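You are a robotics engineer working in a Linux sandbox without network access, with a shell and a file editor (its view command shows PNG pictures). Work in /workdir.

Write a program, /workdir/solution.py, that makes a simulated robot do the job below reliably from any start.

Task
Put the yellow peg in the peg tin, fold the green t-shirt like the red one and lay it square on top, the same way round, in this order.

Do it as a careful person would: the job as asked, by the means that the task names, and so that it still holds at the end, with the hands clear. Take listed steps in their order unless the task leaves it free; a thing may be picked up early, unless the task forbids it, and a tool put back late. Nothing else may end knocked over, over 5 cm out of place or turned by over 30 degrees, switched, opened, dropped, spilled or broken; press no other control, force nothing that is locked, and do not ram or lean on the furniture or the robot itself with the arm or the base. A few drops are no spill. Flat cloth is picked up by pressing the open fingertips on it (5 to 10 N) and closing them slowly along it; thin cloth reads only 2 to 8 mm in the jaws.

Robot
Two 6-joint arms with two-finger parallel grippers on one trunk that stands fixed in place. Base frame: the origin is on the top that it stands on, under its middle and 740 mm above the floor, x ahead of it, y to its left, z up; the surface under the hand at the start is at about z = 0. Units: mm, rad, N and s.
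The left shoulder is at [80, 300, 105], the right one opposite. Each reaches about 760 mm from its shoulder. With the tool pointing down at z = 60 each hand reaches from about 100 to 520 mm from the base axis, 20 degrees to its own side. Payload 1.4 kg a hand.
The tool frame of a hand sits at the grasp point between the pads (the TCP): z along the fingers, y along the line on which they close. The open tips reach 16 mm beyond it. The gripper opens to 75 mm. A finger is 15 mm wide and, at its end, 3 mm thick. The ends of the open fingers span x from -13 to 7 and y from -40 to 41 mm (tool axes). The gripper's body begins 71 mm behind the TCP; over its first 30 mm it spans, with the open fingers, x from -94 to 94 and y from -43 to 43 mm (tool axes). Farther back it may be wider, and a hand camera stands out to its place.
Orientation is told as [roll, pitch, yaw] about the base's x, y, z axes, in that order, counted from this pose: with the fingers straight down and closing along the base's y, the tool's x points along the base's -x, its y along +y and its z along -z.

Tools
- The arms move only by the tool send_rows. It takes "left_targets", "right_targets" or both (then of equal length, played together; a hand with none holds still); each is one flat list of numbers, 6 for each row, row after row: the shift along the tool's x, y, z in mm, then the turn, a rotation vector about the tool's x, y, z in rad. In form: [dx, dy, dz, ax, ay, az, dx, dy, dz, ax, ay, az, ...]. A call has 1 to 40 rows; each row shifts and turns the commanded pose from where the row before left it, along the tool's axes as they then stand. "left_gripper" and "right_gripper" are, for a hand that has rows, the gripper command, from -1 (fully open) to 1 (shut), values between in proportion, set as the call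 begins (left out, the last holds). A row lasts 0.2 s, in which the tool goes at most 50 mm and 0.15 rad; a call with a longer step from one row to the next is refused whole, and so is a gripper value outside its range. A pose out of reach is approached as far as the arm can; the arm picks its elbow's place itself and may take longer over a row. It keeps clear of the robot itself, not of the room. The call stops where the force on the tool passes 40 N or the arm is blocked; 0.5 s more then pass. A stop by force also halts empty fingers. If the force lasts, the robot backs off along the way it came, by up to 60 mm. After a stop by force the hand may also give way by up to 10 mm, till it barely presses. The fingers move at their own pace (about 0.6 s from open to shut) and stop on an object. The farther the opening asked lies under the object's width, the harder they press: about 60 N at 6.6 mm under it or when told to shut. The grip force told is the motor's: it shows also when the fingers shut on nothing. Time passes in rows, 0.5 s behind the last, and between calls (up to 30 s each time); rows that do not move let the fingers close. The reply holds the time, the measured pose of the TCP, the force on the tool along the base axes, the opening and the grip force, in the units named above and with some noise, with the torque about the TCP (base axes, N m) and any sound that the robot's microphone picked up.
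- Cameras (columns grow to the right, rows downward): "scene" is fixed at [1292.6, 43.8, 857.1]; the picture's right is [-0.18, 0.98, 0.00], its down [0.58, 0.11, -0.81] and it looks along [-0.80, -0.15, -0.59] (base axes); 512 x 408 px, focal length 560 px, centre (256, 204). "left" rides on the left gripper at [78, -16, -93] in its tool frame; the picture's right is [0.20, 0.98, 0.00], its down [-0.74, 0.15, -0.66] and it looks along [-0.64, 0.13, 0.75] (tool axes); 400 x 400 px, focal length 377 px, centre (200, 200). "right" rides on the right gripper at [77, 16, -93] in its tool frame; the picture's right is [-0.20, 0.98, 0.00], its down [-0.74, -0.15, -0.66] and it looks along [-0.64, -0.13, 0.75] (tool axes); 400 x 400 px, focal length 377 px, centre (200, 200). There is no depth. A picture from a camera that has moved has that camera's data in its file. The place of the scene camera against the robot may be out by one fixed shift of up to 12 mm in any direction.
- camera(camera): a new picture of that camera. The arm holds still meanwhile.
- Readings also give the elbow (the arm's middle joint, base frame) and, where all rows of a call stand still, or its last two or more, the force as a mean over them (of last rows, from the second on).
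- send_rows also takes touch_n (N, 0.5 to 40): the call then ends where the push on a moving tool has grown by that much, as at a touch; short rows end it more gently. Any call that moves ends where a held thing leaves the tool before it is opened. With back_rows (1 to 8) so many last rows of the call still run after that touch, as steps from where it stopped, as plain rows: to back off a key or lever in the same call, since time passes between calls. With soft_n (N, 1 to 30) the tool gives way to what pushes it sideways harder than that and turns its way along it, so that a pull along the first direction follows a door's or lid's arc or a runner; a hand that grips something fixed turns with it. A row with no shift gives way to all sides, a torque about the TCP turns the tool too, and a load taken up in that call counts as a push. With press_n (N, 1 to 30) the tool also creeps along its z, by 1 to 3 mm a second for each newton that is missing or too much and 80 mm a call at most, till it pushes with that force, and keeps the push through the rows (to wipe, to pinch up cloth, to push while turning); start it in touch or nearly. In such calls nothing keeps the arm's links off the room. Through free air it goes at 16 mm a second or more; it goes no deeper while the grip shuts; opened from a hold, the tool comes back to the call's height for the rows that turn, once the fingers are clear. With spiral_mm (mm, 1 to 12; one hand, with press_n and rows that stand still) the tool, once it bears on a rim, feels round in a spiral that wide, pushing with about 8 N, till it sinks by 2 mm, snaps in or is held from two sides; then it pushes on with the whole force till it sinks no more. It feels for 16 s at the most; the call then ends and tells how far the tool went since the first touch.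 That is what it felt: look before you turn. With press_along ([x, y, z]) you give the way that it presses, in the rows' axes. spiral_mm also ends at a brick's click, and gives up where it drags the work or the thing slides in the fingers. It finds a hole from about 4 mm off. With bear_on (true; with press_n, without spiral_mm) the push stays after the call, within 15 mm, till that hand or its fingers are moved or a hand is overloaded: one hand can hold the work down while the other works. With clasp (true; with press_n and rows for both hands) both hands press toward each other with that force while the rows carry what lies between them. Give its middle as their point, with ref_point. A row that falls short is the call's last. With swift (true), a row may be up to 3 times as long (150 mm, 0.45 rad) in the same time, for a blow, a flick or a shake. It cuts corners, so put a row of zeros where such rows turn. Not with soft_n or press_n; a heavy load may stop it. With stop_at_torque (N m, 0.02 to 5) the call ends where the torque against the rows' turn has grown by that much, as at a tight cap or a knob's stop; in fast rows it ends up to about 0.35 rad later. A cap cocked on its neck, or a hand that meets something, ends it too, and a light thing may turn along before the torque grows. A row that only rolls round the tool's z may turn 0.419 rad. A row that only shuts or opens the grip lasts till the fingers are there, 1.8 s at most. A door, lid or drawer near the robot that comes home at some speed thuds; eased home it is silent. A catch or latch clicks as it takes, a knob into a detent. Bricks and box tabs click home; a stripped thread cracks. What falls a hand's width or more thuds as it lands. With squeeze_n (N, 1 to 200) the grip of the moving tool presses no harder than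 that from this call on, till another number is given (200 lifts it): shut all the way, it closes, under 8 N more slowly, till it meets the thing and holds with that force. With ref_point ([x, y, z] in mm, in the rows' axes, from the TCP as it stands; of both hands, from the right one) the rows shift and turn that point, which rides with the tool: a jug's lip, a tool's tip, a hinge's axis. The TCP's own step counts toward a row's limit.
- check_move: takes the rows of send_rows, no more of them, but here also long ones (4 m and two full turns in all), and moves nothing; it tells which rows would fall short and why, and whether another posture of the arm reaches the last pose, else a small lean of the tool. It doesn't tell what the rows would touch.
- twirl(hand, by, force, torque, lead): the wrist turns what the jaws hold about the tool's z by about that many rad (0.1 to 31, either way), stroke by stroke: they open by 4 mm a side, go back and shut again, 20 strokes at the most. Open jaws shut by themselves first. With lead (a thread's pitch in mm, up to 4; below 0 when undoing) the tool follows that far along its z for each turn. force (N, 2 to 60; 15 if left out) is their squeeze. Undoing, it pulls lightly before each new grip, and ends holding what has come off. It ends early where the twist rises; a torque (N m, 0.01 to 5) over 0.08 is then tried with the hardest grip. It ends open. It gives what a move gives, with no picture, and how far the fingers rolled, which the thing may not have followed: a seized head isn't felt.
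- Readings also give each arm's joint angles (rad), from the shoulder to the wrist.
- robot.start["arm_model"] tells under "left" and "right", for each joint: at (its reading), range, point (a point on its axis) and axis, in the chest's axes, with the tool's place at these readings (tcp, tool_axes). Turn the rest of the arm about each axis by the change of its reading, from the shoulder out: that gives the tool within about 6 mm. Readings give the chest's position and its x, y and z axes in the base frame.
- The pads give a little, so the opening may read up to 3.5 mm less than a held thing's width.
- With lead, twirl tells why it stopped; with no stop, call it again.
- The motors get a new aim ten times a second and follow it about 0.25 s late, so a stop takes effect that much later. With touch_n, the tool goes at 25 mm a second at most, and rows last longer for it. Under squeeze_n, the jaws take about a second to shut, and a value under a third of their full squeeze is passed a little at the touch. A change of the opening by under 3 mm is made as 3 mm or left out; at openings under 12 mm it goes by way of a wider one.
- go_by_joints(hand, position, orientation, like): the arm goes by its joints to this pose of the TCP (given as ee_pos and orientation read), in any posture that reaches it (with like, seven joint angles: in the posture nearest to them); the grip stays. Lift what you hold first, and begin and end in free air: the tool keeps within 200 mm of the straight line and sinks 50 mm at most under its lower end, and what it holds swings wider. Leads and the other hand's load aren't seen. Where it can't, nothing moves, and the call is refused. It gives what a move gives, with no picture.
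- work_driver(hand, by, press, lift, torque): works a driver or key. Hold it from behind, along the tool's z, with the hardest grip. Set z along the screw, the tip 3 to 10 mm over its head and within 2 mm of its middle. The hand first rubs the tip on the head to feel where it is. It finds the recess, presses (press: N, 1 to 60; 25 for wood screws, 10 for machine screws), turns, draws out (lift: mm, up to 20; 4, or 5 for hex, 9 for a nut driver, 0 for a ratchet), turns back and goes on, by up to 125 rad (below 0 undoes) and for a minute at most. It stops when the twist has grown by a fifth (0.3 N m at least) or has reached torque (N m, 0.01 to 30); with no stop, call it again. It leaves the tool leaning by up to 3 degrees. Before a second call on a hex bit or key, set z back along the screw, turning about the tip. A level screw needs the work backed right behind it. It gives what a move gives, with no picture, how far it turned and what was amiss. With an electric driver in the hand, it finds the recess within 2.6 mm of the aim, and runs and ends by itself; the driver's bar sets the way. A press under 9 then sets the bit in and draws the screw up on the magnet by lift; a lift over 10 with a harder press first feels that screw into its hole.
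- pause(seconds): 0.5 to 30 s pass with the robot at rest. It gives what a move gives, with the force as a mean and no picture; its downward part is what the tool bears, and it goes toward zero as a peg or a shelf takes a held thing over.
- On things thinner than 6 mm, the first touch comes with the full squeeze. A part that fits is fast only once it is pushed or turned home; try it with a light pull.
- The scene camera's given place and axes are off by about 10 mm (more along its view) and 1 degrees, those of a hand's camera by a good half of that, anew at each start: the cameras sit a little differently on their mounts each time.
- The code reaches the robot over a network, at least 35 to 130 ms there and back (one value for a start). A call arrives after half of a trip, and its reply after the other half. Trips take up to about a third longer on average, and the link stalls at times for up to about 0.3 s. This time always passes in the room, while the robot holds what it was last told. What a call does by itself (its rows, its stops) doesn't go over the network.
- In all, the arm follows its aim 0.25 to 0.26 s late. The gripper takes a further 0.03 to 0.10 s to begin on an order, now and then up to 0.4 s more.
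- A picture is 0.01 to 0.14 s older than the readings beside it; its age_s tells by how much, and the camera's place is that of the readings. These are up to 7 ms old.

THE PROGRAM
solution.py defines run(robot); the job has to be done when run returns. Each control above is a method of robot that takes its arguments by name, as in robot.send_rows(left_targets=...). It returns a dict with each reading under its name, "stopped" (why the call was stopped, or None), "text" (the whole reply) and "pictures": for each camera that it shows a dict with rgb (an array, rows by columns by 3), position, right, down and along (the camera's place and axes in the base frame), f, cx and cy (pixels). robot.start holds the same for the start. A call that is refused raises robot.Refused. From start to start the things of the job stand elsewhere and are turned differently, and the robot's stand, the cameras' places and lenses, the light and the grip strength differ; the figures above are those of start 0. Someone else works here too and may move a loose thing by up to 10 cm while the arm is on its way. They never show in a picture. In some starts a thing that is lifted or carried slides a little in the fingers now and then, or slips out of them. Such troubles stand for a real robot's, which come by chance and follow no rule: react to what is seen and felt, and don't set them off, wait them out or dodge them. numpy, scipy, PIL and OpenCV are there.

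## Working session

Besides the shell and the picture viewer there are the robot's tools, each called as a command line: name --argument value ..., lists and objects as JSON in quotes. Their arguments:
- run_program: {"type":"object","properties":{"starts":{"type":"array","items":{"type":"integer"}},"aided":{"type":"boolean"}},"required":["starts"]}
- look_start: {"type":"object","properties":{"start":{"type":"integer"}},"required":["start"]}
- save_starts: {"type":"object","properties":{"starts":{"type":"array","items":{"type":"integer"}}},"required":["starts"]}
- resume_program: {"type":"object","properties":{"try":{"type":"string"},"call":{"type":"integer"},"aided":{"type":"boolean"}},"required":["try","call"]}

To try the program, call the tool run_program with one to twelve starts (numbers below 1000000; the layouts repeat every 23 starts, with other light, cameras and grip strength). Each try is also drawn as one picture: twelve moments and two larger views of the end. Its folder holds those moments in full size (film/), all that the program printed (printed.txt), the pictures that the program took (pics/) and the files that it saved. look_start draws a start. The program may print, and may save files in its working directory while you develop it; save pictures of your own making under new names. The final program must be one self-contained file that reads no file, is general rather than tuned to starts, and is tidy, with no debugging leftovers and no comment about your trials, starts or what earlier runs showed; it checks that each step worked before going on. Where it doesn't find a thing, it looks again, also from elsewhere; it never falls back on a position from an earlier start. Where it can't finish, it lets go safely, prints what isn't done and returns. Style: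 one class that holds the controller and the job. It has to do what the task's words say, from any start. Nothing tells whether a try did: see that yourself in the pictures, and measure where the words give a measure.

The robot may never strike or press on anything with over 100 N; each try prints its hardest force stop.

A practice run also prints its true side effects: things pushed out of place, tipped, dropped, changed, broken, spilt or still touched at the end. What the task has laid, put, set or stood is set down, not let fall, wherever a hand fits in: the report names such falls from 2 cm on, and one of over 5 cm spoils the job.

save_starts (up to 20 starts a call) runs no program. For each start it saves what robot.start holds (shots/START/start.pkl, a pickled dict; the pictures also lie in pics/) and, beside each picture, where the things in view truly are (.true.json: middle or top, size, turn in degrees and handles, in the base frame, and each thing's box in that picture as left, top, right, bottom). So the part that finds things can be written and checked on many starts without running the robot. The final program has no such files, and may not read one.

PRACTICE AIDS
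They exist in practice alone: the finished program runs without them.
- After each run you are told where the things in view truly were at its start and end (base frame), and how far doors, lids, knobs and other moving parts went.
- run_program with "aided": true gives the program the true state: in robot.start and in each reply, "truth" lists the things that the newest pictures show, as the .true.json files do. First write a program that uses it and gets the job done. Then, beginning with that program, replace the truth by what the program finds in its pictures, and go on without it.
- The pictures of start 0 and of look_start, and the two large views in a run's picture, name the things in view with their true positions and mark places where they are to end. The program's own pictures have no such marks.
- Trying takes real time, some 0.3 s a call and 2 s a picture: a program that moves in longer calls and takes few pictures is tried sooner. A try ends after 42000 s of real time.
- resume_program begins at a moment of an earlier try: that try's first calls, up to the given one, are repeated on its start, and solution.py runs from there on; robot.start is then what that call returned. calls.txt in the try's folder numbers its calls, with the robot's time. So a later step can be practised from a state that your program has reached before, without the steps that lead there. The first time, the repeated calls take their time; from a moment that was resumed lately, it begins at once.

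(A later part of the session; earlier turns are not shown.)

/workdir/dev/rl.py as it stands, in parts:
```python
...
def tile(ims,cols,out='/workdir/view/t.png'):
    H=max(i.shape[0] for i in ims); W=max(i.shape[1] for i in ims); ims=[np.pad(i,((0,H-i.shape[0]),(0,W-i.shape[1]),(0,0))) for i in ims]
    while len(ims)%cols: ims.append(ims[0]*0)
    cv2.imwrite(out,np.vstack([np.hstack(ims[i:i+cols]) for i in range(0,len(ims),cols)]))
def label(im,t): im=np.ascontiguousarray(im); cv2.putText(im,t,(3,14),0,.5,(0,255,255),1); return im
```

```bash
cd /workdir && cmp solution.py dev/job.py && echo same && ls runs | grep 052 && ls runs/052_start644* && ls runs/052_start644*/pics | tail -20 && cat runs/052_start644*/printed.txt | tail -20 && cat dev/rl.py
```

```text
same
052_start644
052_start645
052_start646
052_start647
052_start648
052_start649
052_start650
052_start651
052_start652
052_start653
052_start654
052_start655
calls.txt
film
film.png
pics
printed.txt
solution.py
106_left.json
106_left.png
107_right.json
107_right.png
113_left.json
113_left.png
115_left.json
115_left.png
118_left.json
118_left.png
126_left.json
126_left.png
128_left.json
128_left.png
136_left.json
136_left.png
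139_left.json
139_left.png
153_left.json
153_left.png
The peg is in the tin and the green shirt lies folded on the red one.
"""helpers for run folders made with tail.py"""
import sys,pickle,glob,os,json,numpy as np,cv2
sys.path.insert(0,'/workdir/dev')
import job as J
from types import SimpleNamespace as NS
LAY=pickle.load(open('/workdir/dev/layouts.pkl','rb'))
def pic(f):
    j=json.load(open(f[:-4]+'.json')); j={k:np.array(v) if isinstance(v,list) else v for k,v in j.items()}; j['rgb']=cv2.imread(f)[...,::-1].copy(); return j
def log(d):
    F=[f for f in sorted(glob.glob(d+'/pics/*.png')) if not os.path.basename(f).startswith('000')]; L=pickle.load(open(d+'/log.pkl','rb')); r=None; F=F[-max(e.get('pic',0) for e in L):] if L[0]['n']>1 else F
    for e in L:
        if 'pic' in e: e['file']=F[e['pic']-1]; e['readings']=r
        else: r=e['r']
    return L
def job(d,k=-1):
    j=J.Job(NS(start=pickle.load(open('/workdir/shots/3/start.pkl','rb')))); f=sorted(glob.glob(d+'/state_*.pkl'),key=lambda f:int(f.split('_')[-1][:-4]))[k]
    st=pickle.load(open(f,'rb')); j.__dict__.update({k:v for k,v in st.items() if k in('arms','cloth','size','tin','pile')}); return j
def shot(j,e):
    j.readings=e['readings']; j.robot.camera=lambda camera:dict(pictures={camera:pic(e['file'])}); return j.look(e['k']['camera'])
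def ortho(e,place,z,half=(170,150),s=1):
    u,v=np.meshgrid(np.arange(half[0],-half[0],-1/s),np.arange(half[1],-half[1],-1/s),indexing='ij'); P=(np.dstack([J.spot(place,np.dstack([u,v])),u*0+z])-e['p'])@e['R']
    return cv2.remap(cv2.imread(e['file']),(P[...,:2]/P[...,2:]*e['f']+199.5).astype('f4'),None,cv2.INTER_CUBIC)
def tile(ims,cols,out='/workdir/view/t.png'):
    H=max(i.shape[0] for i in ims); W=max(i.shape[1] for i in ims); ims=[np.pad(i,((0,H-i.shape[0]),(0,W-i.shape[1]),(0,0))) for i in ims]
    while len(ims)%cols: ims.append(ims[0]*0)
    cv2.imwrite(out,np.vstack([np.hstack(ims[i:i+cols]) for i in range(0,len(ims),cols)]))
def label(im,t): im=np.ascontiguousarray(im); cv2.putText(im,t,(3,14),0,.5,(0,255,255),1); return im
```

```bash
cd /workdir && wc solution.py && sed -n 1,400p solution.py
```

```text
 1047  5982 50450 solution.py
"""Put the yellow peg in its tin, fold the green t-shirt and lay it on the red one.

Lengths are in mm and headings in degrees. A place is (x, y, heading); (u, v)
are the coordinates along that heading and to its left. A shirt's heading runs
from its collar to its other end.

The arms and their cameras are first calibrated on the outline of the flat
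shirt. Its sides are then folded in, its collar end is folded over to the hem,
and the packet is turned on the table and drawn up onto the pile.
"""
from contextlib import suppress
from itertools import product
from types import SimpleNamespace

import cv2
import numpy as np
from scipy.ndimage import map_coordinates
from scipy.optimize import least_squares, minimize
from scipy.spatial.transform import Rotation

HANDS = ("left", "right")
SIDE = {"left": 1, "right": -1}
JOINTS = [0, 1, 3, 4, 5, 6]
DOWN = np.diag([-1.0, 1.0, -1.0])
TIP = np.array([-3.0, 0.0, 16.0])
OPEN = 75

# Spread of an arm's errors: joint offsets, camera turn, camera shift, hand shift.
ERROR_SPREAD = np.r_[np.radians([0.5, 0.5, 0.6, 2.3, 1.3, 1.5] + [0.4] * 3), [3.5] * 3, [3.0] * 3]

# What the fingers hide in the right hand's picture, open and holding the peg.
FINGERS = (
    [(0, 212), (50, 160), (56, 144), (112, 144), (124, 190), (134, 280), (130, 352),
     (215, 360), (228, 400), (0, 400)],
    [(278, 108), (322, 94), (346, 94), (400, 142), (400, 400), (345, 400), (343, 325), (312, 315),
     (298, 220), (278, 155)],
)
HOLDING = ([(150, 0), (215, 0), (240, 140), (400, 330), (400, 400), (20, 400), (75, 270), (160, 170)],)

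# The part of the table that is searched, as a grid, and where the cameras are aimed first.
CELL = 2.0
TABLE_X = np.arange(0, 740, CELL)
TABLE_Y = np.arange(-520, 780, CELL)
LOOK_LEFT, LOOK_AHEAD, LOOK_RIGHT = (400, 490), (400, 90), (420, -240)

# Half the outline of the flat shirt, from the middle of its neck, and the things' sizes.
HALF_SHIRT = np.array([
    (0, 0), (-2.2, 20.9), (-4.5, 31.1), (-8.6, 42.9), (-16.5, 53.5), (-6.7, 63.9), (-2.2, 72.6),
    (33.8, 162.6), (84.4, 249.3), (96.8, 260), (186.7, 203.5), (169.5, 166), (434.5, 166),
])
SHIRT = np.vstack([HALF_SHIRT, HALF_SHIRT[:0:-1] * (1, -1)])
SHIRT_LENGTH = 434.5
SHIRT_MIDDLE = np.array([SHIRT_LENGTH / 2, 0])
SLEEVE_GRIP = (137, 222)
FOLD_LINE = 86
LAYER = 1.4
PILE_TOP = 42
FOLDED = np.array([222.0, 184.0])
PILE = np.array([229.0, 189.0])
BESIDE = np.array([0.0, -225.0])
PEG = np.array([90.0, 16.0])
TIN = np.array([135.0, 110.0])
TIN_RIM, TIN_FLOOR = 35, 4


def wrap(angle, period=360):
    return (angle + period / 2) % period - period / 2


def turning(heading):
    c, s = np.cos(np.radians(heading)), np.sin(np.radians(heading))
    return np.array([[c, s], [-s, c]])


def spot(place, uv):
    """Table coordinates of points given in a place's own."""
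    return place[:2] + np.asarray(uv, float) @ turning(place[2])


def local(place, xy):
    """A place's own coordinates of points on the table."""
    return (np.asarray(xy, float) - place[:2]) @ turning(place[2]).T


def distance(a, b):
    return np.hypot(*(a[:2] - b[:2]))


def bearing(vector):
    return np.degrees(np.arctan2(vector[1], vector[0]))


def rectangle(size):
    return np.array([(1, 1), (-1, 1), (-1, -1), (1, -1)]) * size / 2


def about(axis, angle):
    x, y, z = axis
    cross = np.array([[0, -z, y], [z, 0, -x], [-y, x, 0]])
    return np.eye(3) + np.sin(angle) * cross + (1 - np.cos(angle)) * cross @ cross


def attitude(yaw, lean=0, tilt=0):
    """Tool axes: fingers leaning toward the yaw, and tilted about it toward its right."""
    return Rotation.from_euler("ZXY", [yaw, -tilt, -lean], degrees=True).as_matrix() @ DOWN


def arch(start, end, peak, count):
    """Points on the half ellipse from start (left out) to end."""
    start, end = np.array(start, float), np.array(end, float)
    angles = np.linspace(0, np.pi, count + 1)[1:]
    points = start + np.outer((1 - np.cos(angles)) / 2, end - start)
    points[:, 2] += (peak - points[:, 2]) * np.sin(angles)
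    return list(points)


def filled(polygon, half, cell):
    """A square mask, reaching `half` from the origin, that is 1 inside the polygon."""
    middle = int(half / cell)
    mask = np.zeros((2 * middle + 1,) * 2, np.uint8)
    corners = np.round((polygon[:, ::-1] / cell + middle) * 16).astype(np.int32)
    return cv2.fillPoly(mask, [corners], 1, shift=4)


def disc(radius):
    return cv2.getStructuringElement(cv2.MORPH_ELLIPSE, (2 * int(radius / CELL) + 1,) * 2)


def colours(rgb):
    """Masks of the things' colours, by ratios that bear changes of the light."""
    r, g, b = np.moveaxis(np.log(cv2.GaussianBlur(rgb, (0, 0), 0.8) + 4), -1, 0)
    greenness, blueness = 2 * g - r - b, b - r
    green = (r - g < -0.15) & (greenness > 0.3)
    return {
        "green": green,
        "red": (r - g > 0.55) & (greenness < -0.35),
        "yellow": (blueness < -0.6) & (greenness > 0.35),
        "grey": (blueness > -0.3) & (abs(greenness) < 0.15),
        "rim": (blueness - cv2.GaussianBlur(blueness, (0, 0), 4) > 0.05) & ~green,
    }


def green_edges(rgb):
    """Pixels (column, row) where green cloth borders on something reddish, such as wood."""
    blurred = cv2.GaussianBlur(rgb, (0, 0), 0.7)
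    excess = blurred[..., 1] - blurred[..., 0]
    share = excess / (blurred[..., 1] + blurred[..., 0] + 10)
    points = []
    for axis, a, b in ((0, excess[:-1], excess[1:]), (1, excess[:, :-1], excess[:, 1:])):
        crossing = (a > 0) != (b > 0)
        found = np.argwhere(crossing).astype(float)
        found[:, axis] += a[crossing] / (a - b)[crossing]
        points.append(found)
    points = np.vstack(points).T
    slopes = np.gradient(cv2.GaussianBlur(excess, (0, 0), 1.2))
    inward = np.array([map_coordinates(slope, points, order=1) for slope in slopes])
    inward /= np.linalg.norm(inward, axis=0) + 1e-9
    inside, near, far = (map_coordinates(share, points + k * inward, order=1) for k in (3, -3, -5))
    bluish = map_coordinates(blurred[..., 2] - blurred[..., 1], points + 3 * inward, order=1) > 0
    return points.T[(inside > 0.06) & (near < -0.05) & (far < -0.05) & ~bluish, ::-1]


class Job:
    """The controller of both arms and the job that it does with them."""

    def __init__(self, robot):
        self.robot = robot
        self.readings = robot.start
        self.arms = {hand: self.model_arm(hand) for hand in HANDS}
        for hand in HANDS:
            self.take_readings_as_command(hand)
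        inside = filled(SHIRT - SHIRT_MIDDLE, 350, 0.5)
        self.shirt_field = 0.5 * (cv2.distanceTransform(1 - inside, cv2.DIST_L2, 0)
                                  - cv2.distanceTransform(inside, cv2.DIST_L2, 0))
        self.cloth = self.size = self.tin = self.pile = self.table_end = None

    # ------------------------------------------------------------ the arms' model

    def model_arm(self, hand):
        start = self.robot.start
        given, chest = start["arm_model"][hand], np.array(start["chest position"])
        points = np.array(given["point"])[JOINTS] + chest
        axes = np.array(given["axis"])[JOINTS]
        axes /= np.linalg.norm(axes, axis=1)[:, None]
        tcp = np.array(given["tcp"]) + chest
        tool = Rotation.from_matrix(np.array(given["tool_axes"]).T).as_matrix()
        wrist = points[4] + axes[4] * ((points[5] - points[4]) @ axes[4])
        picture = start["pictures"][hand]
        arm = SimpleNamespace(
            at=np.array(given["at"])[JOINTS], limits=np.array(given["range"])[JOINTS],
            points=points, axes=axes, tcp=tcp, tool=tool, base=points[0, :2],
            wrist_to_tcp=tool.T @ (tcp - wrist),
            links=np.linalg.norm(np.diff([*points[1:4], wrist], axis=0), axis=1),
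            sign=np.sign([axes[0, 2], 1, 1, 1, -axes[4] @ tool[:, 0], -axes[5] @ tool[:, 2]]),
            lens=tool.T @ (picture["position"] - tcp),
            lens_axes=tool.T @ np.array([picture[k] for k in ("right", "down", "along")]).T,
            error=np.zeros(len(ERROR_SPREAD)), shift=np.zeros(3))
        arm.zero = arm.at - arm.sign * self.link_angles(arm, tcp, tool)[0]
        arm.home = arm.zero + arm.sign * self.link_angles(arm, (400, arm.base[1], 100), DOWN)[0]
        return arm

    @staticmethod
    def forward(arm, joints):
        """The TCP and the tool's axes that the joint angles give."""
        turn, shift = np.eye(3), np.zeros(3)
        for point, axis, angle in zip(arm.points, arm.axes, joints - arm.at):
            step = about(axis, angle)
            shift = shift + turn @ (point - step @ point)
            turn = turn @ step
        return turn @ arm.tcp + shift, turn @ arm.tool

    @staticmethod
    def link_angles(arm, tcp, tool):
        """The angles between the links for a pose, and how much more the arm could stretch."""
        upper, fore, last = arm.links
        wrist = tcp - tool @ arm.wrist_to_tcp
        out = wrist[:2] - arm.base
        swing = np.arctan2(out[1], out[0])
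        m = about((0, 0, 1), -swing) @ tool @ DOWN
        pitch = np.arctan2(m[0, 2], m[2, 2])
        x = np.hypot(*out) - np.hypot(*(arm.points[1, :2] - arm.base)) + last * np.sin(pitch)
        z = wrist[2] - arm.points[1, 2] + last * np.cos(pitch)
        bend = np.arccos(np.clip((x * x + z * z - upper ** 2 - fore ** 2) / (2 * upper * fore), -1, 1))
        rise = np.arctan2(x, z) - np.arctan2(fore * np.sin(bend), upper + fore * np.cos(bend))
        angles = [swing, rise, bend, pitch - rise - bend,
                  -np.arcsin(np.clip(m[1, 2], -1, 1)), np.arctan2(m[1, 0], m[1, 1])]
        return np.array(angles), upper + fore - np.hypot(x, z)

    def set_error(self, hand, error):
        arm = self.arms[hand]
        arm.error = error
        arm.shift = (self.forward(arm, arm.home)[0] + error[12:]
                     - self.forward(arm, arm.home + error[:6])[0])

    def true_pose(self, hand, joints):
        arm = self.arms[hand]
        tcp, tool = self.forward(arm, joints + arm.error[:6])
        return tcp + arm.shift, tool

    def solve(self, hand, tip, tool):
        """Joint angles that truly put the fingertips there, and their margin to the limits."""
        arm = self.arms[hand]
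        angles, spare = self.link_angles(arm, tip - tool @ TIP - arm.shift, tool)
        joints = arm.zero + arm.sign * angles - arm.error[:6]
        return joints, min(*(joints - arm.limits[:, 0]), *(arm.limits[:, 1] - joints),
                           spare / 100 - 0.02)

    def reach(self, hand, xy, z, tool, near=230):
        """Joint angles for a pose, leaning outward where it is far and inward near the base."""
        out = xy - self.arms[hand].base
        radius = np.hypot(*out)
        axis = np.array([out[1], -out[0], 0]) / radius
        for lean in np.arange(min(0, 0.3 * (radius - near)), 70):
            joints, margin = self.solve(hand, np.r_[xy, z], about(axis, np.radians(lean)) @ tool)
            if margin > 0.07:
                return joints
        raise RuntimeError(f"the {hand} hand can't reach {np.round(np.r_[xy, z])}")

    def facing(self, hand, xy, heading):
        """That heading or its opposite, whichever points away from the arm's base."""
        outward = bearing(xy - self.arms[hand].base)
        return outward + wrap(heading - outward, 180)

    def joints(self, hand):
        return np.array(self.readings[f"{hand}_joint angles"])[JOINTS]

    def tip(self, hand, joints=None):
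        tcp, tool = self.true_pose(hand, self.joints(hand) if joints is None else joints)
        return tcp + tool @ TIP

    def gap(self, hand):
        return self.readings[f"{hand}_finger_gap"]

    # ------------------------------------------------------------ moving

    def take_readings_as_command(self, hand):
        arm = self.arms[hand]
        arm.aim = self.joints(hand)
        arm.command = self.forward(arm, arm.aim)

    def rows_to(self, hand, goal, count):
        """`count` rows from the command to the goal's joint angles, and the pose they end in."""
        arm = self.arms[hand]
        tcp, tool = arm.command
        rows = []
        for joints in np.linspace(arm.aim, goal, count + 1)[1:]:
            next_tcp, next_tool = self.forward(arm, joints)
            rows.append(np.r_[tool.T @ (next_tcp - tcp),
                              Rotation.from_matrix(tool.T @ next_tool).as_rotvec()])
            tcp, tool = next_tcp, next_tool
        return np.array(rows), (tcp, tool)

    def move(self, paths, gap=None, step=46, turn=0.14, **options):
        """Lead hands together through their lists of joint angles; False if stopped short."""
        rows = {hand: [] for hand in paths}
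        for goals in zip(*paths.values()):
            count, excess = 1, np.inf
            while excess > 1:
                legs = {hand: self.rows_to(hand, goal, count) for hand, goal in zip(paths, goals)}
                excess = max((np.linalg.norm(leg.reshape(-1, 2, 3), axis=2) / (step, turn)).max()
                             for leg, _ in legs.values())
                count = int(count * excess) + 1
            for (hand, (leg, pose)), goal in zip(legs.items(), goals):
                rows[hand] += leg.tolist()
                self.arms[hand].aim, self.arms[hand].command = goal, pose
        for first in range(0, max(map(len, rows.values())), 40):
            call = dict(options)
            for hand in paths:
                call[f"{hand}_targets"] = sum(rows[hand][first:first + 40], [])
                if gap is not None:
                    call[f"{hand}_gripper"] = 1 - 2 * gap / OPEN
            self.readings = self.robot.send_rows(**call)
            if self.readings["stopped"] or "out of reach" in self.readings["text"]:
                for hand in paths:
                    self.take_readings_as_command(hand)
                return False
        return True

    def travel(self, hand, goal, gap=OPEN):
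        """Go through free air, on a way that is no lower than its ends."""
        for _ in range(2):
            start = self.arms[hand].aim
            floor = min(self.tip(hand, start)[2], self.tip(hand, goal)[2], 130) - 5
            shares = np.linspace(0, 1, 9)[1:, None]
            for raised in np.arange(0, 0.6, 0.1):
                way = start + shares * (goal - start)
                way[:, 1] -= raised * np.sin(np.pi * shares[:, 0])
                if min(self.tip(hand, joints)[2] for joints in way) > floor:
                    break
            if self.move({hand: list(way) if raised else [goal]}, gap):
                return
        raise RuntimeError(f"the {hand} arm is blocked on its way")

    def rise(self, hand, z, gap=None):
        """Take the load off the hand where it stands and lift it straight up."""
        here, tip = self.joints(hand), self.tip(hand)
        tool = self.true_pose(hand, here)[1]
        heights = np.linspace(tip[2], max(z, tip[2]), 4)[1:]
        self.move({hand: [here] + [self.reach(hand, tip[:2], h, tool, 0) for h in heights]}, gap)

    def let_go(self, hand, height=130):
        """Lower what the hand still holds till it touches, open the fingers and lift them clear."""
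        tip, tool = self.tip(hand), self.true_pose(hand, self.joints(hand))[1]
        if self.holds(hand) and tip[2] > 25:
            self.move({hand: [self.reach(hand, tip[:2], 12, tool, 0)]}, step=10, touch_n=12)
        self.move({hand: [self.joints(hand)] * 3}, np.clip(self.gap(hand), 30, OPEN), squeeze_n=200)
        self.rise(hand, height)

    def overview(self, hand, target, roll, slant):
        """Joint angles from which the hand's camera sees the target from as high as it can."""
        arm = self.arms[hand]
        sight = arm.lens_axes @ (0, -0.15, 1) / np.hypot(0.15, 1)

        def cost(joints):
            tcp, tool = self.true_pose(hand, joints)
            lens = tcp + tool @ arm.lens
            ray = np.r_[target, 0] - lens
            ray /= np.linalg.norm(ray)
            return (-lens[2] + 30000 * np.sum((ray - tool @ sight) ** 2)
                    + 2 * max(0, np.degrees(np.arccos(-ray[2])) - slant) ** 2)

        swing = np.radians(bearing(target - arm.base))
        guess = [-swing - 0.45 * roll, -0.2, 1.3, 1.45, 1.57 - 0.6 * roll, 2.0 * roll]
        return minimize(cost, guess, bounds=arm.limits + (0.08, -0.08), options={"maxiter": 60}).x

    def park(self, hand):
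        self.travel(hand, self.overview(hand, np.array([410.0, SIDE[hand] * 420]), -1, 25))

    # ------------------------------------------------------------ seeing

    def look(self, hand):
        """Take a picture with the hand's camera."""
        picture = self.robot.camera(camera=hand)["pictures"][hand]
        joints = self.joints(hand)
        tcp, tool = self.forward(self.arms[hand], joints)
        rgb = picture["rgb"].astype(np.float32)
        shot = SimpleNamespace(
            hand=hand, joints=joints, focal=picture["f"], colours=colours(rgb),
            centre=np.array([picture["cx"], picture["cy"]]) - 0.5,
            lens=tool.T @ (picture["position"] - tcp),
            axes=tool.T @ np.array([picture[k] for k in ("right", "down", "along")]).T)
        hidden = [np.array(part, np.int32) for part in (FINGERS if self.gap(hand) > 60 else HOLDING)]
        shot.clear = cv2.fillPoly(np.ones(rgb.shape[:2], np.float32), hidden, 0)[:, ::-SIDE[hand]]
        edges = green_edges(rgb)
        edges = edges[shot.clear[edges[:, 1].astype(int), edges[:, 0].astype(int)] > 0]
        edges = edges[self.rays(shot, edges)[1][:, 2] < -0.35]
        shot.edges = edges[self.on_plane(shot, edges, 0)[:, 0] < TABLE_X[-1]]
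        return shot

    def look_from_above(self, hand, target, roll, slant):
        self.travel(hand, self.overview(hand, np.array(target, float), roll, slant))
        return self.look(hand)

    def look_from_near(self, hand, xy, z, yaw):
        self.travel(hand, self.reach(hand, xy, z, attitude(yaw)))
        return self.look(hand)

    def survey(self, hand, target, slant, find, name, shots=()):
        """Look from one side after another till `find` is sure; its result and the pictures.
```

```bash
cd /workdir && sed -n 400,740p solution.py
```

```text
        `find` gives a place and a score, which is 1 or more where it is sure. A little less will
        do once further views have brought nothing better.
        """
        shots = list(shots)
        side = SIDE[hand]
        views = [(np.add(target, offset), roll)
                 for offset in ((0, 0), (80, 0), (0, side * 110), (-80, 0), (0, -side * 110))
                 for roll in (side, -side)]
        while True:
            place, score = find(shots[-2:]) if shots else (None, 0)
            if score >= min(1, 1.06 - 0.03 * len(shots)):
                return place, shots[-2:]
            if not views:
                raise RuntimeError(f"can't make out {name}")
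            aim, roll = views.pop(0)
            if score > 0.7 and len(shots) % 4 in (1, 2):
                aim = place[:2]
            with suppress(RuntimeError):
                shots.append(self.look_from_above(hand, aim, roll, slant))

    def camera_pose(self, shot):
        error = self.arms[shot.hand].error
        tcp, tool = self.true_pose(shot.hand, shot.joints)
        return (tcp + tool @ (shot.lens + error[9:12]),
                tool @ Rotation.from_rotvec(error[6:9]).as_matrix() @ shot.axes)

    def rays(self, shot, pixels):
        lens, axes = self.camera_pose(shot)
        return lens, np.c_[(pixels - shot.centre) / shot.focal, np.ones(len(pixels))] @ axes.T

    def on_plane(self, shot, pixels, z):
        lens, rays = self.rays(shot, pixels)
        return lens[:2] + rays[:, :2] * (z - lens[2]) / rays[:, 2:]

    def evidence(self, shots, colour, z):
        """A map of the table: 1 where the colour shows at that height, -1 where not, 0 unseen."""
        x, y = np.meshgrid(TABLE_X, TABLE_Y, indexing="ij")
        total = np.zeros(x.shape, np.float32)
        for shot in shots:
            lens, axes = self.camera_pose(shot)
            seen = (np.dstack([x, y, np.full(x.shape, z)]) - lens) @ axes
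            pixels = shot.centre + shot.focal * seen[..., :2] / np.maximum(seen[..., 2:], 1)
            votes = np.where(shot.colours[colour], shot.clear, -shot.clear)
            total += cv2.remap(votes, pixels.astype(np.float32), None, cv2.INTER_LINEAR)
        return np.clip(total, -1, 1)

    @staticmethod
    def match(evidence, outline, headings, rim=12, hollow=False):
        """The place where a solid or hollow shape fits a map best, and how well: 1 at the most."""
        if hollow:
            evidence = cv2.dilate(np.maximum(evidence, 0), disc(2))
        else:
            evidence = cv2.morphologyEx(evidence, cv2.MORPH_CLOSE, disc(22)) / 2
        half = np.linalg.norm(outline, axis=1).max() + rim + CELL
        best = (None, -np.inf)
        for heading in headings:
            inside = filled(outline @ turning(heading), half, CELL).astype(np.float32)
            around = cv2.dilate(inside, disc(rim)) - cv2.dilate(inside, disc(4 * hollow))
            if hollow:
                inside -= cv2.erode(inside, disc(2))
            kernel = inside / inside.sum() - around / around.sum()
            score = cv2.filter2D(evidence, -1, kernel, borderType=cv2.BORDER_CONSTANT)
            i, j = np.unravel_index(score.argmax(), score.shape)
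            if score[i, j] > best[1]:
                best = (np.array([TABLE_X[i], TABLE_Y[j], heading]), float(score[i, j]))
        return best

    @staticmethod
    def sample(evidence, place, size):
        """A map's values over a rectangle at a place, as rows along its heading."""
        u, v = np.meshgrid(*(np.linspace(-0.5, 0.5, 21) * side for side in size), indexing="ij")
        cells = (spot(place, np.dstack([u, v])) - (TABLE_X[0], TABLE_Y[0])) / CELL
        return map_coordinates(evidence, np.moveaxis(cells, -1, 0), order=1)

    def off_shirt(self, place, points):
        """How far points lie outside the outline of the flat shirt."""
        cells = 2 * (local(place, points) - SHIRT_MIDDLE).T + len(self.shirt_field) // 2
        return map_coordinates(self.shirt_field, cells, order=1, mode="nearest")

    def fit_shirt(self, place, points):
        """The place near the given one where the flat shirt's outline runs through the points."""
        for scale in (8, 2):
            place = least_squares(self.off_shirt, place, args=(points,), loss="cauchy", f_scale=scale).x
        return place

    def find_shirt(self, shots, outline):
        place, score = self.match(self.evidence(shots, "green", 3), outline - SHIRT_MIDDLE,
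                                  range(-30, 31, 3), rim=50)
        return place, score / 0.55

    def find_folded(self, shots, z):
        """The place and the size of the folded shirt; sure once all four sides are seen."""
        place, score = self.match(self.evidence(shots, "green", z), rectangle(self.size),
                                  self.cloth[2] + np.arange(-36, 37, 4), rim=30)
        points = np.vstack([self.on_plane(shot, shot.edges, z) for shot in shots])

        def misfit(box):
            outside = np.max(abs(local(box, points)) - box[3:] / 2, axis=1)
            return np.r_[outside, 0.2 * (box[3:] - self.size)]

        box = np.r_[place, self.size]
        for scale in (10, 3):
            box = least_squares(misfit, box, loss="cauchy", f_scale=scale).x
        uv = local(box, points[abs(misfit(box)[:-2]) < 5])
        sides = (np.c_[uv, -uv] - np.tile(box[3:] / 2, 2)).argmax(axis=1)
        whole = np.bincount(sides, minlength=4).min() >= 20
        return box, min(score / 0.6, 1 if whole else 0.9)

    def find_pile(self, shots):
        """The red shirt's place; its print lies at the end away from the collar."""
        evidence = self.evidence(shots, "red", 32)
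        outline = rectangle(FOLDED - (0, 6))
        rough = self.match(evidence, outline, range(-90, 90, 6))[0]
        place, score = self.match(evidence, outline, rough[2] + np.arange(-5, 6))
        printed = np.mean(self.sample(evidence, place, FOLDED - 30) < -0.5, axis=1)
        return place + (0, 0, 180 * (printed[:10].sum() > printed[11:].sum())), score / 0.7

    def find_peg(self, shots):
        place, score = self.match(self.evidence(shots, "yellow", 10), rectangle(PEG), range(0, 180, 4))
        return place, score / 0.65

    def find_tin(self, shots, headings=range(0, 180, 3)):
        evidence = np.max([self.evidence([shot], "rim", TIN_RIM) for shot in shots], axis=0)
        place, score = self.match(evidence, rectangle(TIN - 2), headings, rim=14, hollow=True)
        return place, score / 0.68

    def measure_shirt(self, hand, target, outline=SHIRT):
        """Look roughly where the neck of the spread shirt lies; the pictures that show it."""
        middle, shots = self.survey(hand, target, 48, lambda shots: self.find_shirt(shots, outline),
                                    "the green shirt")
        self.cloth = np.r_[spot(middle, -SHIRT_MIDDLE), middle[2]]
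        return shots

    def measure_cloth(self, floor=0):
        """Look where the folded shirt lies now, and how large it is; the pictures that show it."""
        box, shots = self.survey("left", self.cloth[:2], 40,
                                 lambda shots: self.find_folded(shots, floor + 12), "the folded shirt")
        self.cloth, self.size = box[:3], box[3:]
        return shots

    def measure_on_pile(self):
        """The points, in the pile's own coordinates, that the green shirt covers."""
        self.cloth = self.pile
        evidence = self.evidence(self.measure_cloth(PILE_TOP), "green", PILE_TOP + 13)
        cells = np.argwhere(cv2.morphologyEx(evidence, cv2.MORPH_OPEN, disc(4)) > 0)
        points = local(self.pile, cells * CELL + (TABLE_X[0], TABLE_Y[0]))
        return points[np.all(abs(points) < PILE, axis=1)]

    def measure_pile(self):
        target = LOOK_LEFT if self.pile is None else self.pile[:2]
        self.pile, _ = self.survey("left", target, 25, self.find_pile, "the red shirt")
        self.table_end = max(self.table_end, *spot(self.pile, rectangle(FOLDED))[:, 0])

    # ------------------------------------------------------------ calibration

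    def fit_arms(self, shots):
        """Fit the arms' errors and the shirt's place to the outline; the misfit that is left."""
        shots = [shot for shot in shots if len(shot.edges) > 20]
        edges = [shot.edges[::max(1, len(shot.edges) // 150)] for shot in shots]
        spread = np.r_[50, 50, 10, ERROR_SPREAD, ERROR_SPREAD]
        centre = np.r_[self.cloth, np.zeros(2 * len(ERROR_SPREAD))]

        def distances(x):
            self.cloth, *errors = np.split(centre + x * spread, [3, 3 + len(ERROR_SPREAD)])
            for hand, error in zip(HANDS, errors):
                self.set_error(hand, error)
            return [self.off_shirt(self.cloth, self.on_plane(shot, pixels, 3))
                    for shot, pixels in zip(shots, edges)]

        def misfit(x, scale, weight):
            d = np.concatenate(distances(x))
            return np.r_[weight * np.sign(d) * np.sqrt(np.log1p((d / scale) ** 2)), x]

        x = np.zeros(len(spread))
        for stage in ((20, 0.5), (6, 0.5), (2, 0.25)):
            x = least_squares(misfit, x, args=stage, max_nfev=12).x
        return np.median(abs(np.concatenate(distances(x))))

    def calibrate(self):
        for _ in range(2):
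            for hand in HANDS:
                self.park(hand)
            self.measure_shirt("right", LOOK_AHEAD)
            shots = []
            for hand in reversed(HANDS):
                side = SIDE[hand]
                for roll in (side, -side):
                    shots.append(self.look_from_above(hand, spot(self.cloth, (260, 0)), roll, 48))
                self.fit_arms(shots)
                for grip, yaw in (((200, 130), -90), (SLEEVE_GRIP, 0)):
                    xy = spot(self.cloth, np.multiply(grip, (1, side)))
                    shots.append(self.look_from_near(hand, xy, 122, self.cloth[2] + side * yaw))
                self.park(hand)
            if self.fit_arms(shots) < 5:
                self.table_end = spot(self.cloth, SHIRT)[:, 0].max()
                return
        raise RuntimeError("the pictures don't agree on the outline of the green shirt")

    # ------------------------------------------------------------ the peg

    def put_peg_in_tin(self):
        """Pick the peg and set it down in the tin's free half, till a look shows it lying there."""
        hand, carried = "right", False
        at_tin = at_peg = LOOK_RIGHT
        for tries_left in range(4, -1, -1):
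            self.tin, shots = self.survey(hand, at_tin, 25, self.find_tin, "the peg tin")
            peg, _ = self.survey(hand, at_peg, 25, self.find_peg, "the yellow peg", shots)
            confirmed = carried and distance(at_tin, self.tin) < 10
            at_tin, at_peg = self.tin[:2], peg[:2]
            if np.all(abs(local(self.tin, spot(peg, [(-40, 0), (40, 0)]))) < TIN / 2):
                self.park(hand)
                return
            hold = self.pick_peg(peg) if tries_left else None
            if hold is not None:
                grey = self.evidence(shots, "grey", TIN_FLOOR + 8)
                slots = [np.r_[spot(self.tin, (0, v)), self.tin[2]] for v in (-21, 21)]
                free = max(slots, key=lambda slot: self.sample(grey, slot, (90, 36)).mean())
                self.set_peg_down(free, *hold, confirmed)
                carried = True
            self.rise(hand, 110)
        raise RuntimeError("the yellow peg is not in the tin")

    def pick_peg(self, peg):
        """Take the peg by its middle; the hand's yaw, lean and height at the grip, or None."""
        hand = "right"
        for z, back in ((105, 45), (45, 15)):
            yaw = self.facing(hand, peg[:2], peg[2])
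            shot = self.look_from_near(hand, spot(np.r_[peg[:2], yaw], (-back, 0)), z, yaw)
            seen, score = self.find_peg([shot])
            if score < 0.65 or distance(seen, peg) > 25:
                return None
            peg = seen if z > 100 else peg
        tool = self.true_pose(hand, self.reach(hand, peg[:2], 4, attitude(yaw)))[1]
        z = 3 + 8 * abs(tool[2, 1])
        self.move({hand: [self.reach(hand, peg[:2], h, tool) for h in (40, 26, 26)]}, 42, step=15)
        xy = 2 * peg[:2] - self.tip(hand)[:2]
        if not self.move({hand: [self.reach(hand, xy, z, tool)] * 2}, step=8):
            return None
        self.move({hand: [self.arms[hand].aim] * 6}, 0, squeeze_n=30)
        if not 9 < self.gap(hand) < 23:
            self.move({hand: [self.arms[hand].aim] * 2}, 42, squeeze_n=200)
            return None
        along = self.true_pose(hand, self.joints(hand))[1][:2, 2] @ turning(yaw)[0]
        return yaw, np.degrees(np.arcsin(along)), self.tip(hand)[2]

    def set_peg_down(self, slot, yaw, lean, height, confirmed):
        """Carry the peg low and level to its place in the tin and let go on the floor of it.

        If the tin isn't there on arrival, the peg is put back, unless a second survey has
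        confirmed where the tin stands.
        """
        hand = "right"
        high, here = height + TIN_RIM + 11, np.r_[self.tip(hand)[:2], yaw]

        def pose(place, z):
            return self.reach(hand, place[:2], z, attitude(place[2], lean))

        slot = np.r_[slot[:2], self.facing(hand, slot[:2], slot[2])]
        before = np.r_[spot(slot, (-25, 0)), slot[2]]
        way = [pose(place, high) for place in np.linspace(here, before, 6)]
        self.rise(hand, high)
        if self.gap(hand) > 9 and self.move({hand: way}, step=30):
            seen, score = self.find_tin([self.look(hand)], self.tin[2] + np.arange(-15, 16, 3))
            there = score > 0.35 and distance(seen, self.tin) < 22
            if there or confirmed:
                slot[:2] += there * (seen - self.tin)[:2] / 2
                self.move({hand: [pose(slot, high)] * 2}, step=15)
                slot[:2] += slot[:2] - self.tip(hand)[:2]
                self.move({hand: [pose(slot, height + TIN_FLOOR - 2)] * 2}, step=10)
            elif self.move({hand: way[::-1]}, step=30):
                self.move({hand: [pose(here, height - 2)] * 2}, step=10)
        self.move({hand: [self.arms[hand].aim] * 3}, 28, squeeze_n=200)

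    # ------------------------------------------------------------ the shirt

    def pinch(self, hands, pose, opening, depth):
        """Press open fingertips on the cloth and close them along it; where each hand touched it.

        `pose` gives a hand's joint angles for a height.
        """
        def paths(*heights):
            return {hand: [pose(hand, depth + height) for height in heights] for hand in hands}

        pressed = self.move(paths(26, 17, 10, 4, 0), opening, step=13)
        touched = {hand: self.tip(hand)[:2] for hand in hands}
        if pressed:
            self.move(paths(-0.2, -0.4, -0.6, -0.8), 0)
        return touched

    def holds(self, hand, layers=1):
        return LAYER * (layers - 0.3) < self.gap(hand) < 17

    def locate_sleeve(self, hand, first):
        """Fit the shirt's place to its unfolded part; how far out its other side lies."""
        side = SIDE[hand]
        outline = SHIRT.copy()
        if not first:
            outline[:, 1] = side * np.maximum(side * outline[:, 1], -FOLD_LINE)

        def fit(shots):
            points = np.vstack([self.on_plane(shot, shot.edges, 3) for shot in shots])
            flat = points[side * local(self.cloth, points)[:, 1] > (-300 if first else -55)]
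            if len(flat) < 50:
                return self.cloth, points, np.inf
            place = self.fit_shirt(self.cloth, flat)
            return place, points, np.median(abs(self.off_shirt(place, flat)))

        def cuff(place):
            return spot(place, np.multiply(SLEEVE_GRIP, (1, side)))

        for _ in range(3):
            self.cloth, points, _ = fit(self.measure_shirt(hand, spot(self.cloth, (240, 0)), outline))
            u, v = (local(self.cloth, points) * (1, side)).T
            far_side = v[(u > 60) & (u < 410) & (v < -55)]
            place, _, misfit = fit([self.look_from_near(hand, cuff(self.cloth), 122, self.cloth[2])])
            if misfit < 4 and distance(cuff(place), cuff(self.cloth)) < 30:
                self.cloth = place
                return -np.median(far_side) if len(far_side) else FOLD_LINE
        raise RuntimeError(f"the {hand} sleeve is not where it should be")

    def room_at_cuff(self, hand):
        """How far the finger that reaches round a cuff would stay from the tin."""
        finger = spot(self.cloth, np.add(SLEEVE_GRIP, (0, 20)) * (1, SIDE[hand]))
        return np.hypot(*np.maximum(abs(local(self.tin, finger)) - TIN / 2, 0))

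    def fold_side(self, hand, first):
        """Carry a sleeve over the shirt's back, so that the whole side folds in behind it."""
        side = SIDE[hand]

        def pose(u, v, z):
            return self.reach(hand, spot(self.cloth, (u, side * v)), z, attitude(self.cloth[2]), 165)

        for attempt in range(4):
            spare = FOLD_LINE - self.locate_sleeve(hand, first)
            if not first and abs(spare) > 30:
                raise RuntimeError("the first side of the green shirt hasn't stayed folded")
            line = FOLD_LINE + (0 if first else np.clip(spare, -8, 8))
            inward = 4 * attempt + np.clip(22 - self.room_at_cuff(hand), 0, 9)
            grip = np.subtract(SLEEVE_GRIP, (0, inward))
            self.travel(hand, pose(*grip, 50), 40)
```

```bash
cd /workdir && sed -n 740,1047p solution.py
```

```text
            self.travel(hand, pose(*grip, 50), 40)
            touched = self.pinch([hand], lambda _, z: pose(*grip, z), 40, -8 - 2.5 * attempt)
            if self.holds(hand):
                u, v = local(self.cloth, touched[hand]) * (1, side)
                end_u, end_v = u - 17, 2 * line - v + 44
                way = [(u, v, 14)] + arch((u, v, 14), (end_u, end_v, 16), 58, 6)
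                if self.move({hand: [pose(*point) for point in way]}, step=140, turn=0.42, swift=True):
                    break
            self.let_go(hand)
        else:
            raise RuntimeError(f"the fingers keep no hold of the {hand} sleeve")
        away = ((3, 17), (9, 17), (25, 18), (45, 22), (60, 35), (65, 70))
        self.move({hand: [pose(end_u, end_v - on, z) for on, z in away]}, 18)
        self.rise(hand, 110)
        self.park(hand)

    def fold_sides(self):
        """Begin on the right, or on the left to draw the right cuff away from the tin."""
        first, second = HANDS if self.room_at_cuff("right") < 14 else reversed(HANDS)
        self.fold_side(first, True)
        self.fold_side(second, False)
        self.cloth = np.r_[spot(self.cloth, SHIRT_MIDDLE), self.cloth[2]]
        self.size = np.array([SHIRT_LENGTH, 2 * FOLD_LINE])
        self.measure_cloth()
        if np.any(abs(self.size - (SHIRT_LENGTH, 2 * FOLD_LINE)) > 35):
            raise RuntimeError("the sides of the green shirt haven't stayed folded")

    def stroke(self, route, grip, yaw, depth, gap=OPEN):
        """Press the left fingertips on the cloth and lead it through the places of a route."""
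        hand, start = "left", route[0]

        def pose(place, z):
            return self.reach(hand, spot(place, grip), z, attitude(yaw + place[2] - start[2]))

        self.travel(hand, pose(start, depth + 78), gap)
        self.move({hand: [pose(start, depth + 32), pose(start, depth)]}, step=15)
        places = [place for a, b in zip(route, route[1:]) for place in np.linspace(a, b, 7)[1:]]
        if self.move({hand: [pose(place, depth) for place in places]}, step=25):
            lag = np.r_[spot(route[-1], grip) - self.tip(hand)[:2], 0]
            self.move({hand: [pose(route[-1] + lag, depth)] * 2}, step=15)
        self.rise(hand, depth + 82)

    def slide(self, route, grip, yaw, depth):
        """Slide the shirt over the table and look where it has come to lie."""
        self.stroke([self.cloth] + route, grip, yaw, depth)
        self.cloth = route[-1]
        self.measure_cloth()

    def tin_edge(self):
        """How far the tin reaches to the left."""
        return spot(self.tin, rectangle(TIN))[:, 1].max()

    def centre_strip(self):
        """Slide the shirt, its sides folded in, to where both hands reach both of its ends."""
        for slack in (1, 1, 1.3, 1.6, 2):
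            lowest = max(25, self.tin_edge() + 115)
            goal = np.array([155 + SHIRT_LENGTH / 2, max(lowest, min(self.cloth[1], 55)), 0])
            if np.all(abs(goal - self.cloth) / slack < (10, 15, 5)):
                return
            way = local(self.cloth, goal[:2])
            grip = way / max(abs(way) / (120, 40))
            yaw = self.facing("left", spot(self.cloth, grip), bearing(goal - self.cloth))
            self.slide([goal], grip, yaw, -6)
        raise RuntimeError("the green shirt can't be slid into the reach of both hands")

    def locate_neck(self, hand, neck):
        """The neck's place as the hand sees it from beside its shoulder, or None if it isn't there."""
        side = SIDE[hand]
        shot = self.look_from_near(hand, spot(neck, (30, side * 130)), 122, neck[2] - side * 100)
        points = self.on_plane(shot, shot.edges, 3)
        u, v = local(neck, points).T
        points = points[(u < 30) & (abs(v) < FOLD_LINE - 14)]
        if len(points) < 50:
            return None
        place = self.fit_shirt(neck, points)
        return place if np.all(abs(place - neck) < (25, 25, 12)) else None

    def locate_hem(self, neck):
        """How much farther from the neck's place the hem lies now than on the flat shirt."""
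        shifts = []
        for hand in HANDS:
            shot = self.look(hand)
            u, v = (local(neck, self.on_plane(shot, shot.edges, 5)) - (SHIRT_LENGTH, 0)).T
            found = u[(abs(u) < 40) & (abs(v) < FOLD_LINE - 10)]
            if len(found) > 20:
                shifts.append(np.median(found))
        return np.mean(shifts) if shifts else 0

    def at_shoulder(self, hand, neck, u, v, z, tilt=0):
        """Joint angles for a hand that leans in from its side of the shirt; v counts toward it."""
        side = SIDE[hand]
        tool = attitude(neck[2] - side * np.interp(u, (0, 200), (100, 90)), 28, -side * tilt)
        return self.reach(hand, spot(neck, (u, side * v)), z, tool, 0)

    def pinch_shoulders(self, neck):
        """Take a shoulder in each hand; the (u, v) of each grip, or None.

        A hand that closes on nothing has pushed the cloth's edge back, and has moved toward the
        finger that bore the load. It tries again there, tilted onto its other finger.
        """
        grips, tilts, empty = {}, dict.fromkeys(HANDS, 4.5), HANDS
        for hand in HANDS:
            seen = self.locate_neck(hand, neck)
            if seen is None:
                return None
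            u, v = local(neck, spot(seen, (12, SIDE[hand] * 70))) * (1, SIDE[hand])
            grips[hand] = np.array([u, (v + 70) / 2])
            self.travel(hand, self.at_shoulder(hand, neck, 60, 150, 90), 46)

        def pose(hand, z):
            return self.at_shoulder(hand, neck, *grips[hand], z, tilts[hand])

        for _ in range(3):
            self.move({hand: [pose(hand, 50)] for hand in empty}, 46)
            touched = self.pinch(empty, pose, 46, -2.5)
            empty = [hand for hand in empty if not self.holds(hand)]
            if not empty:
                return grips
            for hand in empty:
                if self.gap(hand) < 17:
                    drift = local(neck, self.tip(hand)[:2]) - local(neck, touched[hand])
                    tilts[hand] += 3 if drift[0] > 0 else -4
                    grips[hand][0] -= 7
                self.let_go(hand, 50)
        return None

    def fold_across(self):
        """Carry both shoulders over to the hem, which turns the collar and the print up."""
        def together(ways, gap=None):
            return self.move({hand: [self.at_shoulder(hand, neck, *point) for point in way]
                              for hand, way in ways.items()}, gap)

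        for _ in range(3):
            self.centre_strip()
            neck = np.r_[spot(self.cloth, (self.size[0] / 2 - SHIRT_LENGTH, 0)), self.cloth[2]]
            grips = self.pinch_shoulders(neck)
            if grips:
                end = SHIRT_LENGTH - 44
                ways = {hand: np.array([(u, v, 16)] + arch((u, v, 14), (end, v + 3, 22), 90, 15))
                        for hand, (u, v) in grips.items()}
                if together({hand: way[:-4] for hand, way in ways.items()}):
                    break
            for hand in HANDS:
                self.let_go(hand)
            self.park("right")
            self.measure_cloth()
        else:
            raise RuntimeError("the shoulders can't be carried to the hem")
        shift = self.locate_hem(neck)
        ways = {hand: way[-4:] + (shift, 0, 0) for hand, way in ways.items()}
        together(ways)
        away = np.array([(3, 0, 0), (9, 0, 0), (25, 0, 1), (40, 0, 11), (45, 0, 48), (0, 90, 68)])
        together({hand: way[-1] + away for hand, way in ways.items()}, 20)
        self.park("right")
        self.cloth = np.r_[spot(neck, (SHIRT_LENGTH + shift - FOLDED[0] / 2 + 10, 0)), neck[2] + 180]
        self.size = FOLDED
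        self.check_packet()

    def check_packet(self):
        self.measure_cloth()
        if np.any(abs(self.size - FOLDED) > 40):
            raise RuntimeError("the green shirt doesn't lie folded to the size of the red one")

    def turn_packet(self):
        """Slide the packet to a free part of the table and turn it to the pile's heading."""
        self.measure_pile()
        pile_edge = spot(self.pile, rectangle(FOLDED))[:, 1].min()
        free = np.array([400, min(max(150, self.tin_edge() + 170), pile_edge - 165)])
        turn = 1.08 * wrap(self.pile[2] - self.cloth[2])
        yaw = bearing((free + self.cloth[:2]) / 2 - self.arms["left"].base) - turn / 2
        self.slide([np.r_[free, self.cloth[2] + share * turn] for share in (0.1, 1)], (0, 0), yaw, -2)

    def bring_beside_pile(self):
        """Slide the packet to the pile's right: in line with it, as far as the table's end allows."""
        for slack in (1, 1, 1.3, 1.6, 2):
            self.measure_pile()
            across = np.r_[self.pile[:2], wrap(self.pile[2], 180)]
            overhang = spot(across, rectangle(FOLDED) + BESIDE)[:, 0].max() - self.table_end
            beside = BESIDE - (max(0, overhang - 30) / turning(across[2])[0, 0], 0)
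            turn = wrap(self.pile[2] - self.cloth[2])
            if np.all(abs(np.r_[local(across, self.cloth[:2]) - beside, turn]) / slack < (14, 14, 3.5)):
                return
            goal = np.r_[spot(across, beside), self.cloth[2] + 1.08 * turn]
            yaw = bearing(goal[:2] - self.arms["left"].base) - turn
            if abs(wrap(yaw - bearing(self.cloth[:2] - self.arms["left"].base))) > 100:
                yaw = self.facing("left", self.cloth[:2], yaw)
            self.slide([goal], (0, 0), yaw, -2)
        raise RuntimeError("the folded shirt can't be lined up with the pile")

    def draw_onto_pile(self, attempt):
        """Pinch the packet's edge next to the pile, lift it over the pile and lay it down."""
        hand, opening = "left", 56
        across = np.r_[spot(self.pile, (-3, 0)), wrap(self.pile[2], 180)]
        packet = np.r_[spot(self.cloth, (-14, 0)), wrap(self.cloth[2], 180)]

        def grip(lean):
            return spot(packet, (0.25 * (lean - 8), self.size[1] / 2 - 12))

        def tilted(xy, z, heading, lean, most, least=-40):
            for tilt in range(most, least, -1):
                joints, margin = self.solve(hand, np.r_[xy, z], attitude(heading, lean, tilt))
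                if margin > 0.06:
                    return joints
            return None

        def plan(lean, least):
            """The ways over the pile and away from it.

            The cloth trails behind a leaning hand and toward where it came from, so such a hand
            goes farther out and farther on; so does one that holds a wide packet.
            """
            out = 0.3 * (lean - 8) - 0.035 * local(across, self.cloth[:2])[0]
            on = 0.85 * (self.size[1] - 180) + 0.1 * lean - 0.7 * least - 2.5
            way = [(*local(across, grip(lean)) + (0, 10), 35), (out, -115, 130), (out, -60, 148)]
            way += [(out, v + on, z) for v, z in ((-18, 170), (7, 165), (32, 140), (46, 100), (51, 58))]
            away = way[-1] + np.array([(0, 3, 0), (0, 10, 0), (0, 25, 2), (0, 35, 14), (0, 35, 54)])
            return [[tilted(spot(across, (u, v)), z, across[2], lean, 15 if v < -100 else 10, least)
                     for u, v, z in points] for points in (way, away)]

        def at_grip(_, z):
            return tilted(grip(lean), z + 7, packet[2], lean, 15 + 2 * attempt)

        for least, lean in product((-5, -15, -25, -35), range(0, 39, 2)):
            way, away = plan(lean, least)
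            if all(joints is not None for joints in way + away + [at_grip(hand, 75)]):
                break
        else:
            raise RuntimeError("the pile is out of reach")
        self.travel(hand, at_grip(hand, 75), opening)
        self.pinch([hand], at_grip, opening, -10 - 3 * attempt)
        if not (self.holds(hand, layers=3) and self.move({hand: way}, step=33)):
            self.let_go(hand)
            return False
        self.move({hand: away}, 30)
        self.rise(hand, 140)
        return True

    def lay_on_pile(self):
        for attempt in range(3):
            if self.draw_onto_pile(attempt):
                return
            self.check_packet()
            self.bring_beside_pile()
        raise RuntimeError("the fingers keep no hold of the folded shirt")

    def square_up(self):
        """Smooth the edge that was held toward the collar, and pull the folded end into line."""
        def pull(grip, by):
            yaw = bearing(spot(self.pile, grip) - self.arms["left"].base)
            route = [self.pile, np.r_[spot(self.pile, by), self.pile[2]]]
            self.stroke(route, grip, yaw, PILE_TOP + 4, 40)

        ahead = 1 if abs(wrap(self.pile[2])) < 90 else -1
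        pull((-48, 50 * ahead), (-22, 0))
        for tries_left in (2, 1, 0):
            points = self.measure_on_pile()
            u, v = points.T
            ends = v[u < u.min() + 70], v[u > u.max() - 70]
            collar, fold = ((end.max() + end.min()) / 2 for end in ends)
            if not tries_left or -14 < fold * ahead < 6.5:
                break
            back = -np.sign(fold)
            grip = (np.clip(20 + 2.5 * back * (collar - fold), 10, 45), 25 * back)
            pull(grip, (0, back * min(12 + 0.8 * abs(fold), 28)))
        off = abs(np.array([points.max(axis=0), -points.min(axis=0)]) - PILE / 2).max()
        skew = abs(bearing((np.ptp(u) - 70, fold - collar)))
        if off > 25 or skew > 8:
            raise RuntimeError(f"the green shirt lies {off:.0f} mm and {skew:.0f} degrees off the pile")

    # ------------------------------------------------------------ the job

    def steps(self):
        return [
            ("looking over the table", self.calibrate),
            ("putting the peg in the tin", self.put_peg_in_tin),
            ("folding the sides in", self.fold_sides),
            ("folding the shirt across", self.fold_across),
            ("turning the shirt", self.turn_packet),
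            ("lining the shirt up with the pile", self.bring_beside_pile),
            ("laying the shirt on the pile", self.lay_on_pile),
            ("squaring the shirt on the pile", self.square_up),
        ]

    def withdraw(self):
        """Let go of what is still held and lift the hands clear."""
        for hand in HANDS:
            busy = self.tip(hand)[2] < 120 or self.gap(hand) < 17
            for action in [self.let_go] * int(busy) + [self.park]:
                try:
                    action(hand)
                except (RuntimeError, self.robot.Refused) as trouble:
                    print(f"Trouble while withdrawing: {trouble}.")

    def run(self):
        steps = self.steps()
        try:
            while steps:
                steps[0][1]()
                steps.pop(0)
        except (RuntimeError, self.robot.Refused) as trouble:
            print(f"Stopped: {trouble}. Not done: {', '.join(name for name, _ in steps)}.")
        else:
            print("The peg is in the tin and the green shirt lies folded on the red one.")
        self.withdraw()


def run(robot):
    Job(robot).run()
```

```bash
cd /workdir && cat > dev/ends.py <<'E'
import sys,glob,cv2,numpy as np
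sys.path.insert(0,'/workdir/dev')
from rl import tile,label
ims=[]
for d in sys.argv[1:]:
    F=sorted(glob.glob(d+'/pics/*_left.png'))
    ims.append(label(cv2.imread(F[-1]),d[-3:]+' '+F[-1].split('/')[-1]))
tile(ims,4)
E
python3 dev/ends.py runs/052_start*; ls runs/052_start644/film
```

```text
00_0s.png
01_27s.png
02_49s.png
03_64s.png
04_83s.png
05_104s.png
06_125s.png
07_155s.png
08_186s.png
09_212s.png
10_258s.png
11_295s.png
```

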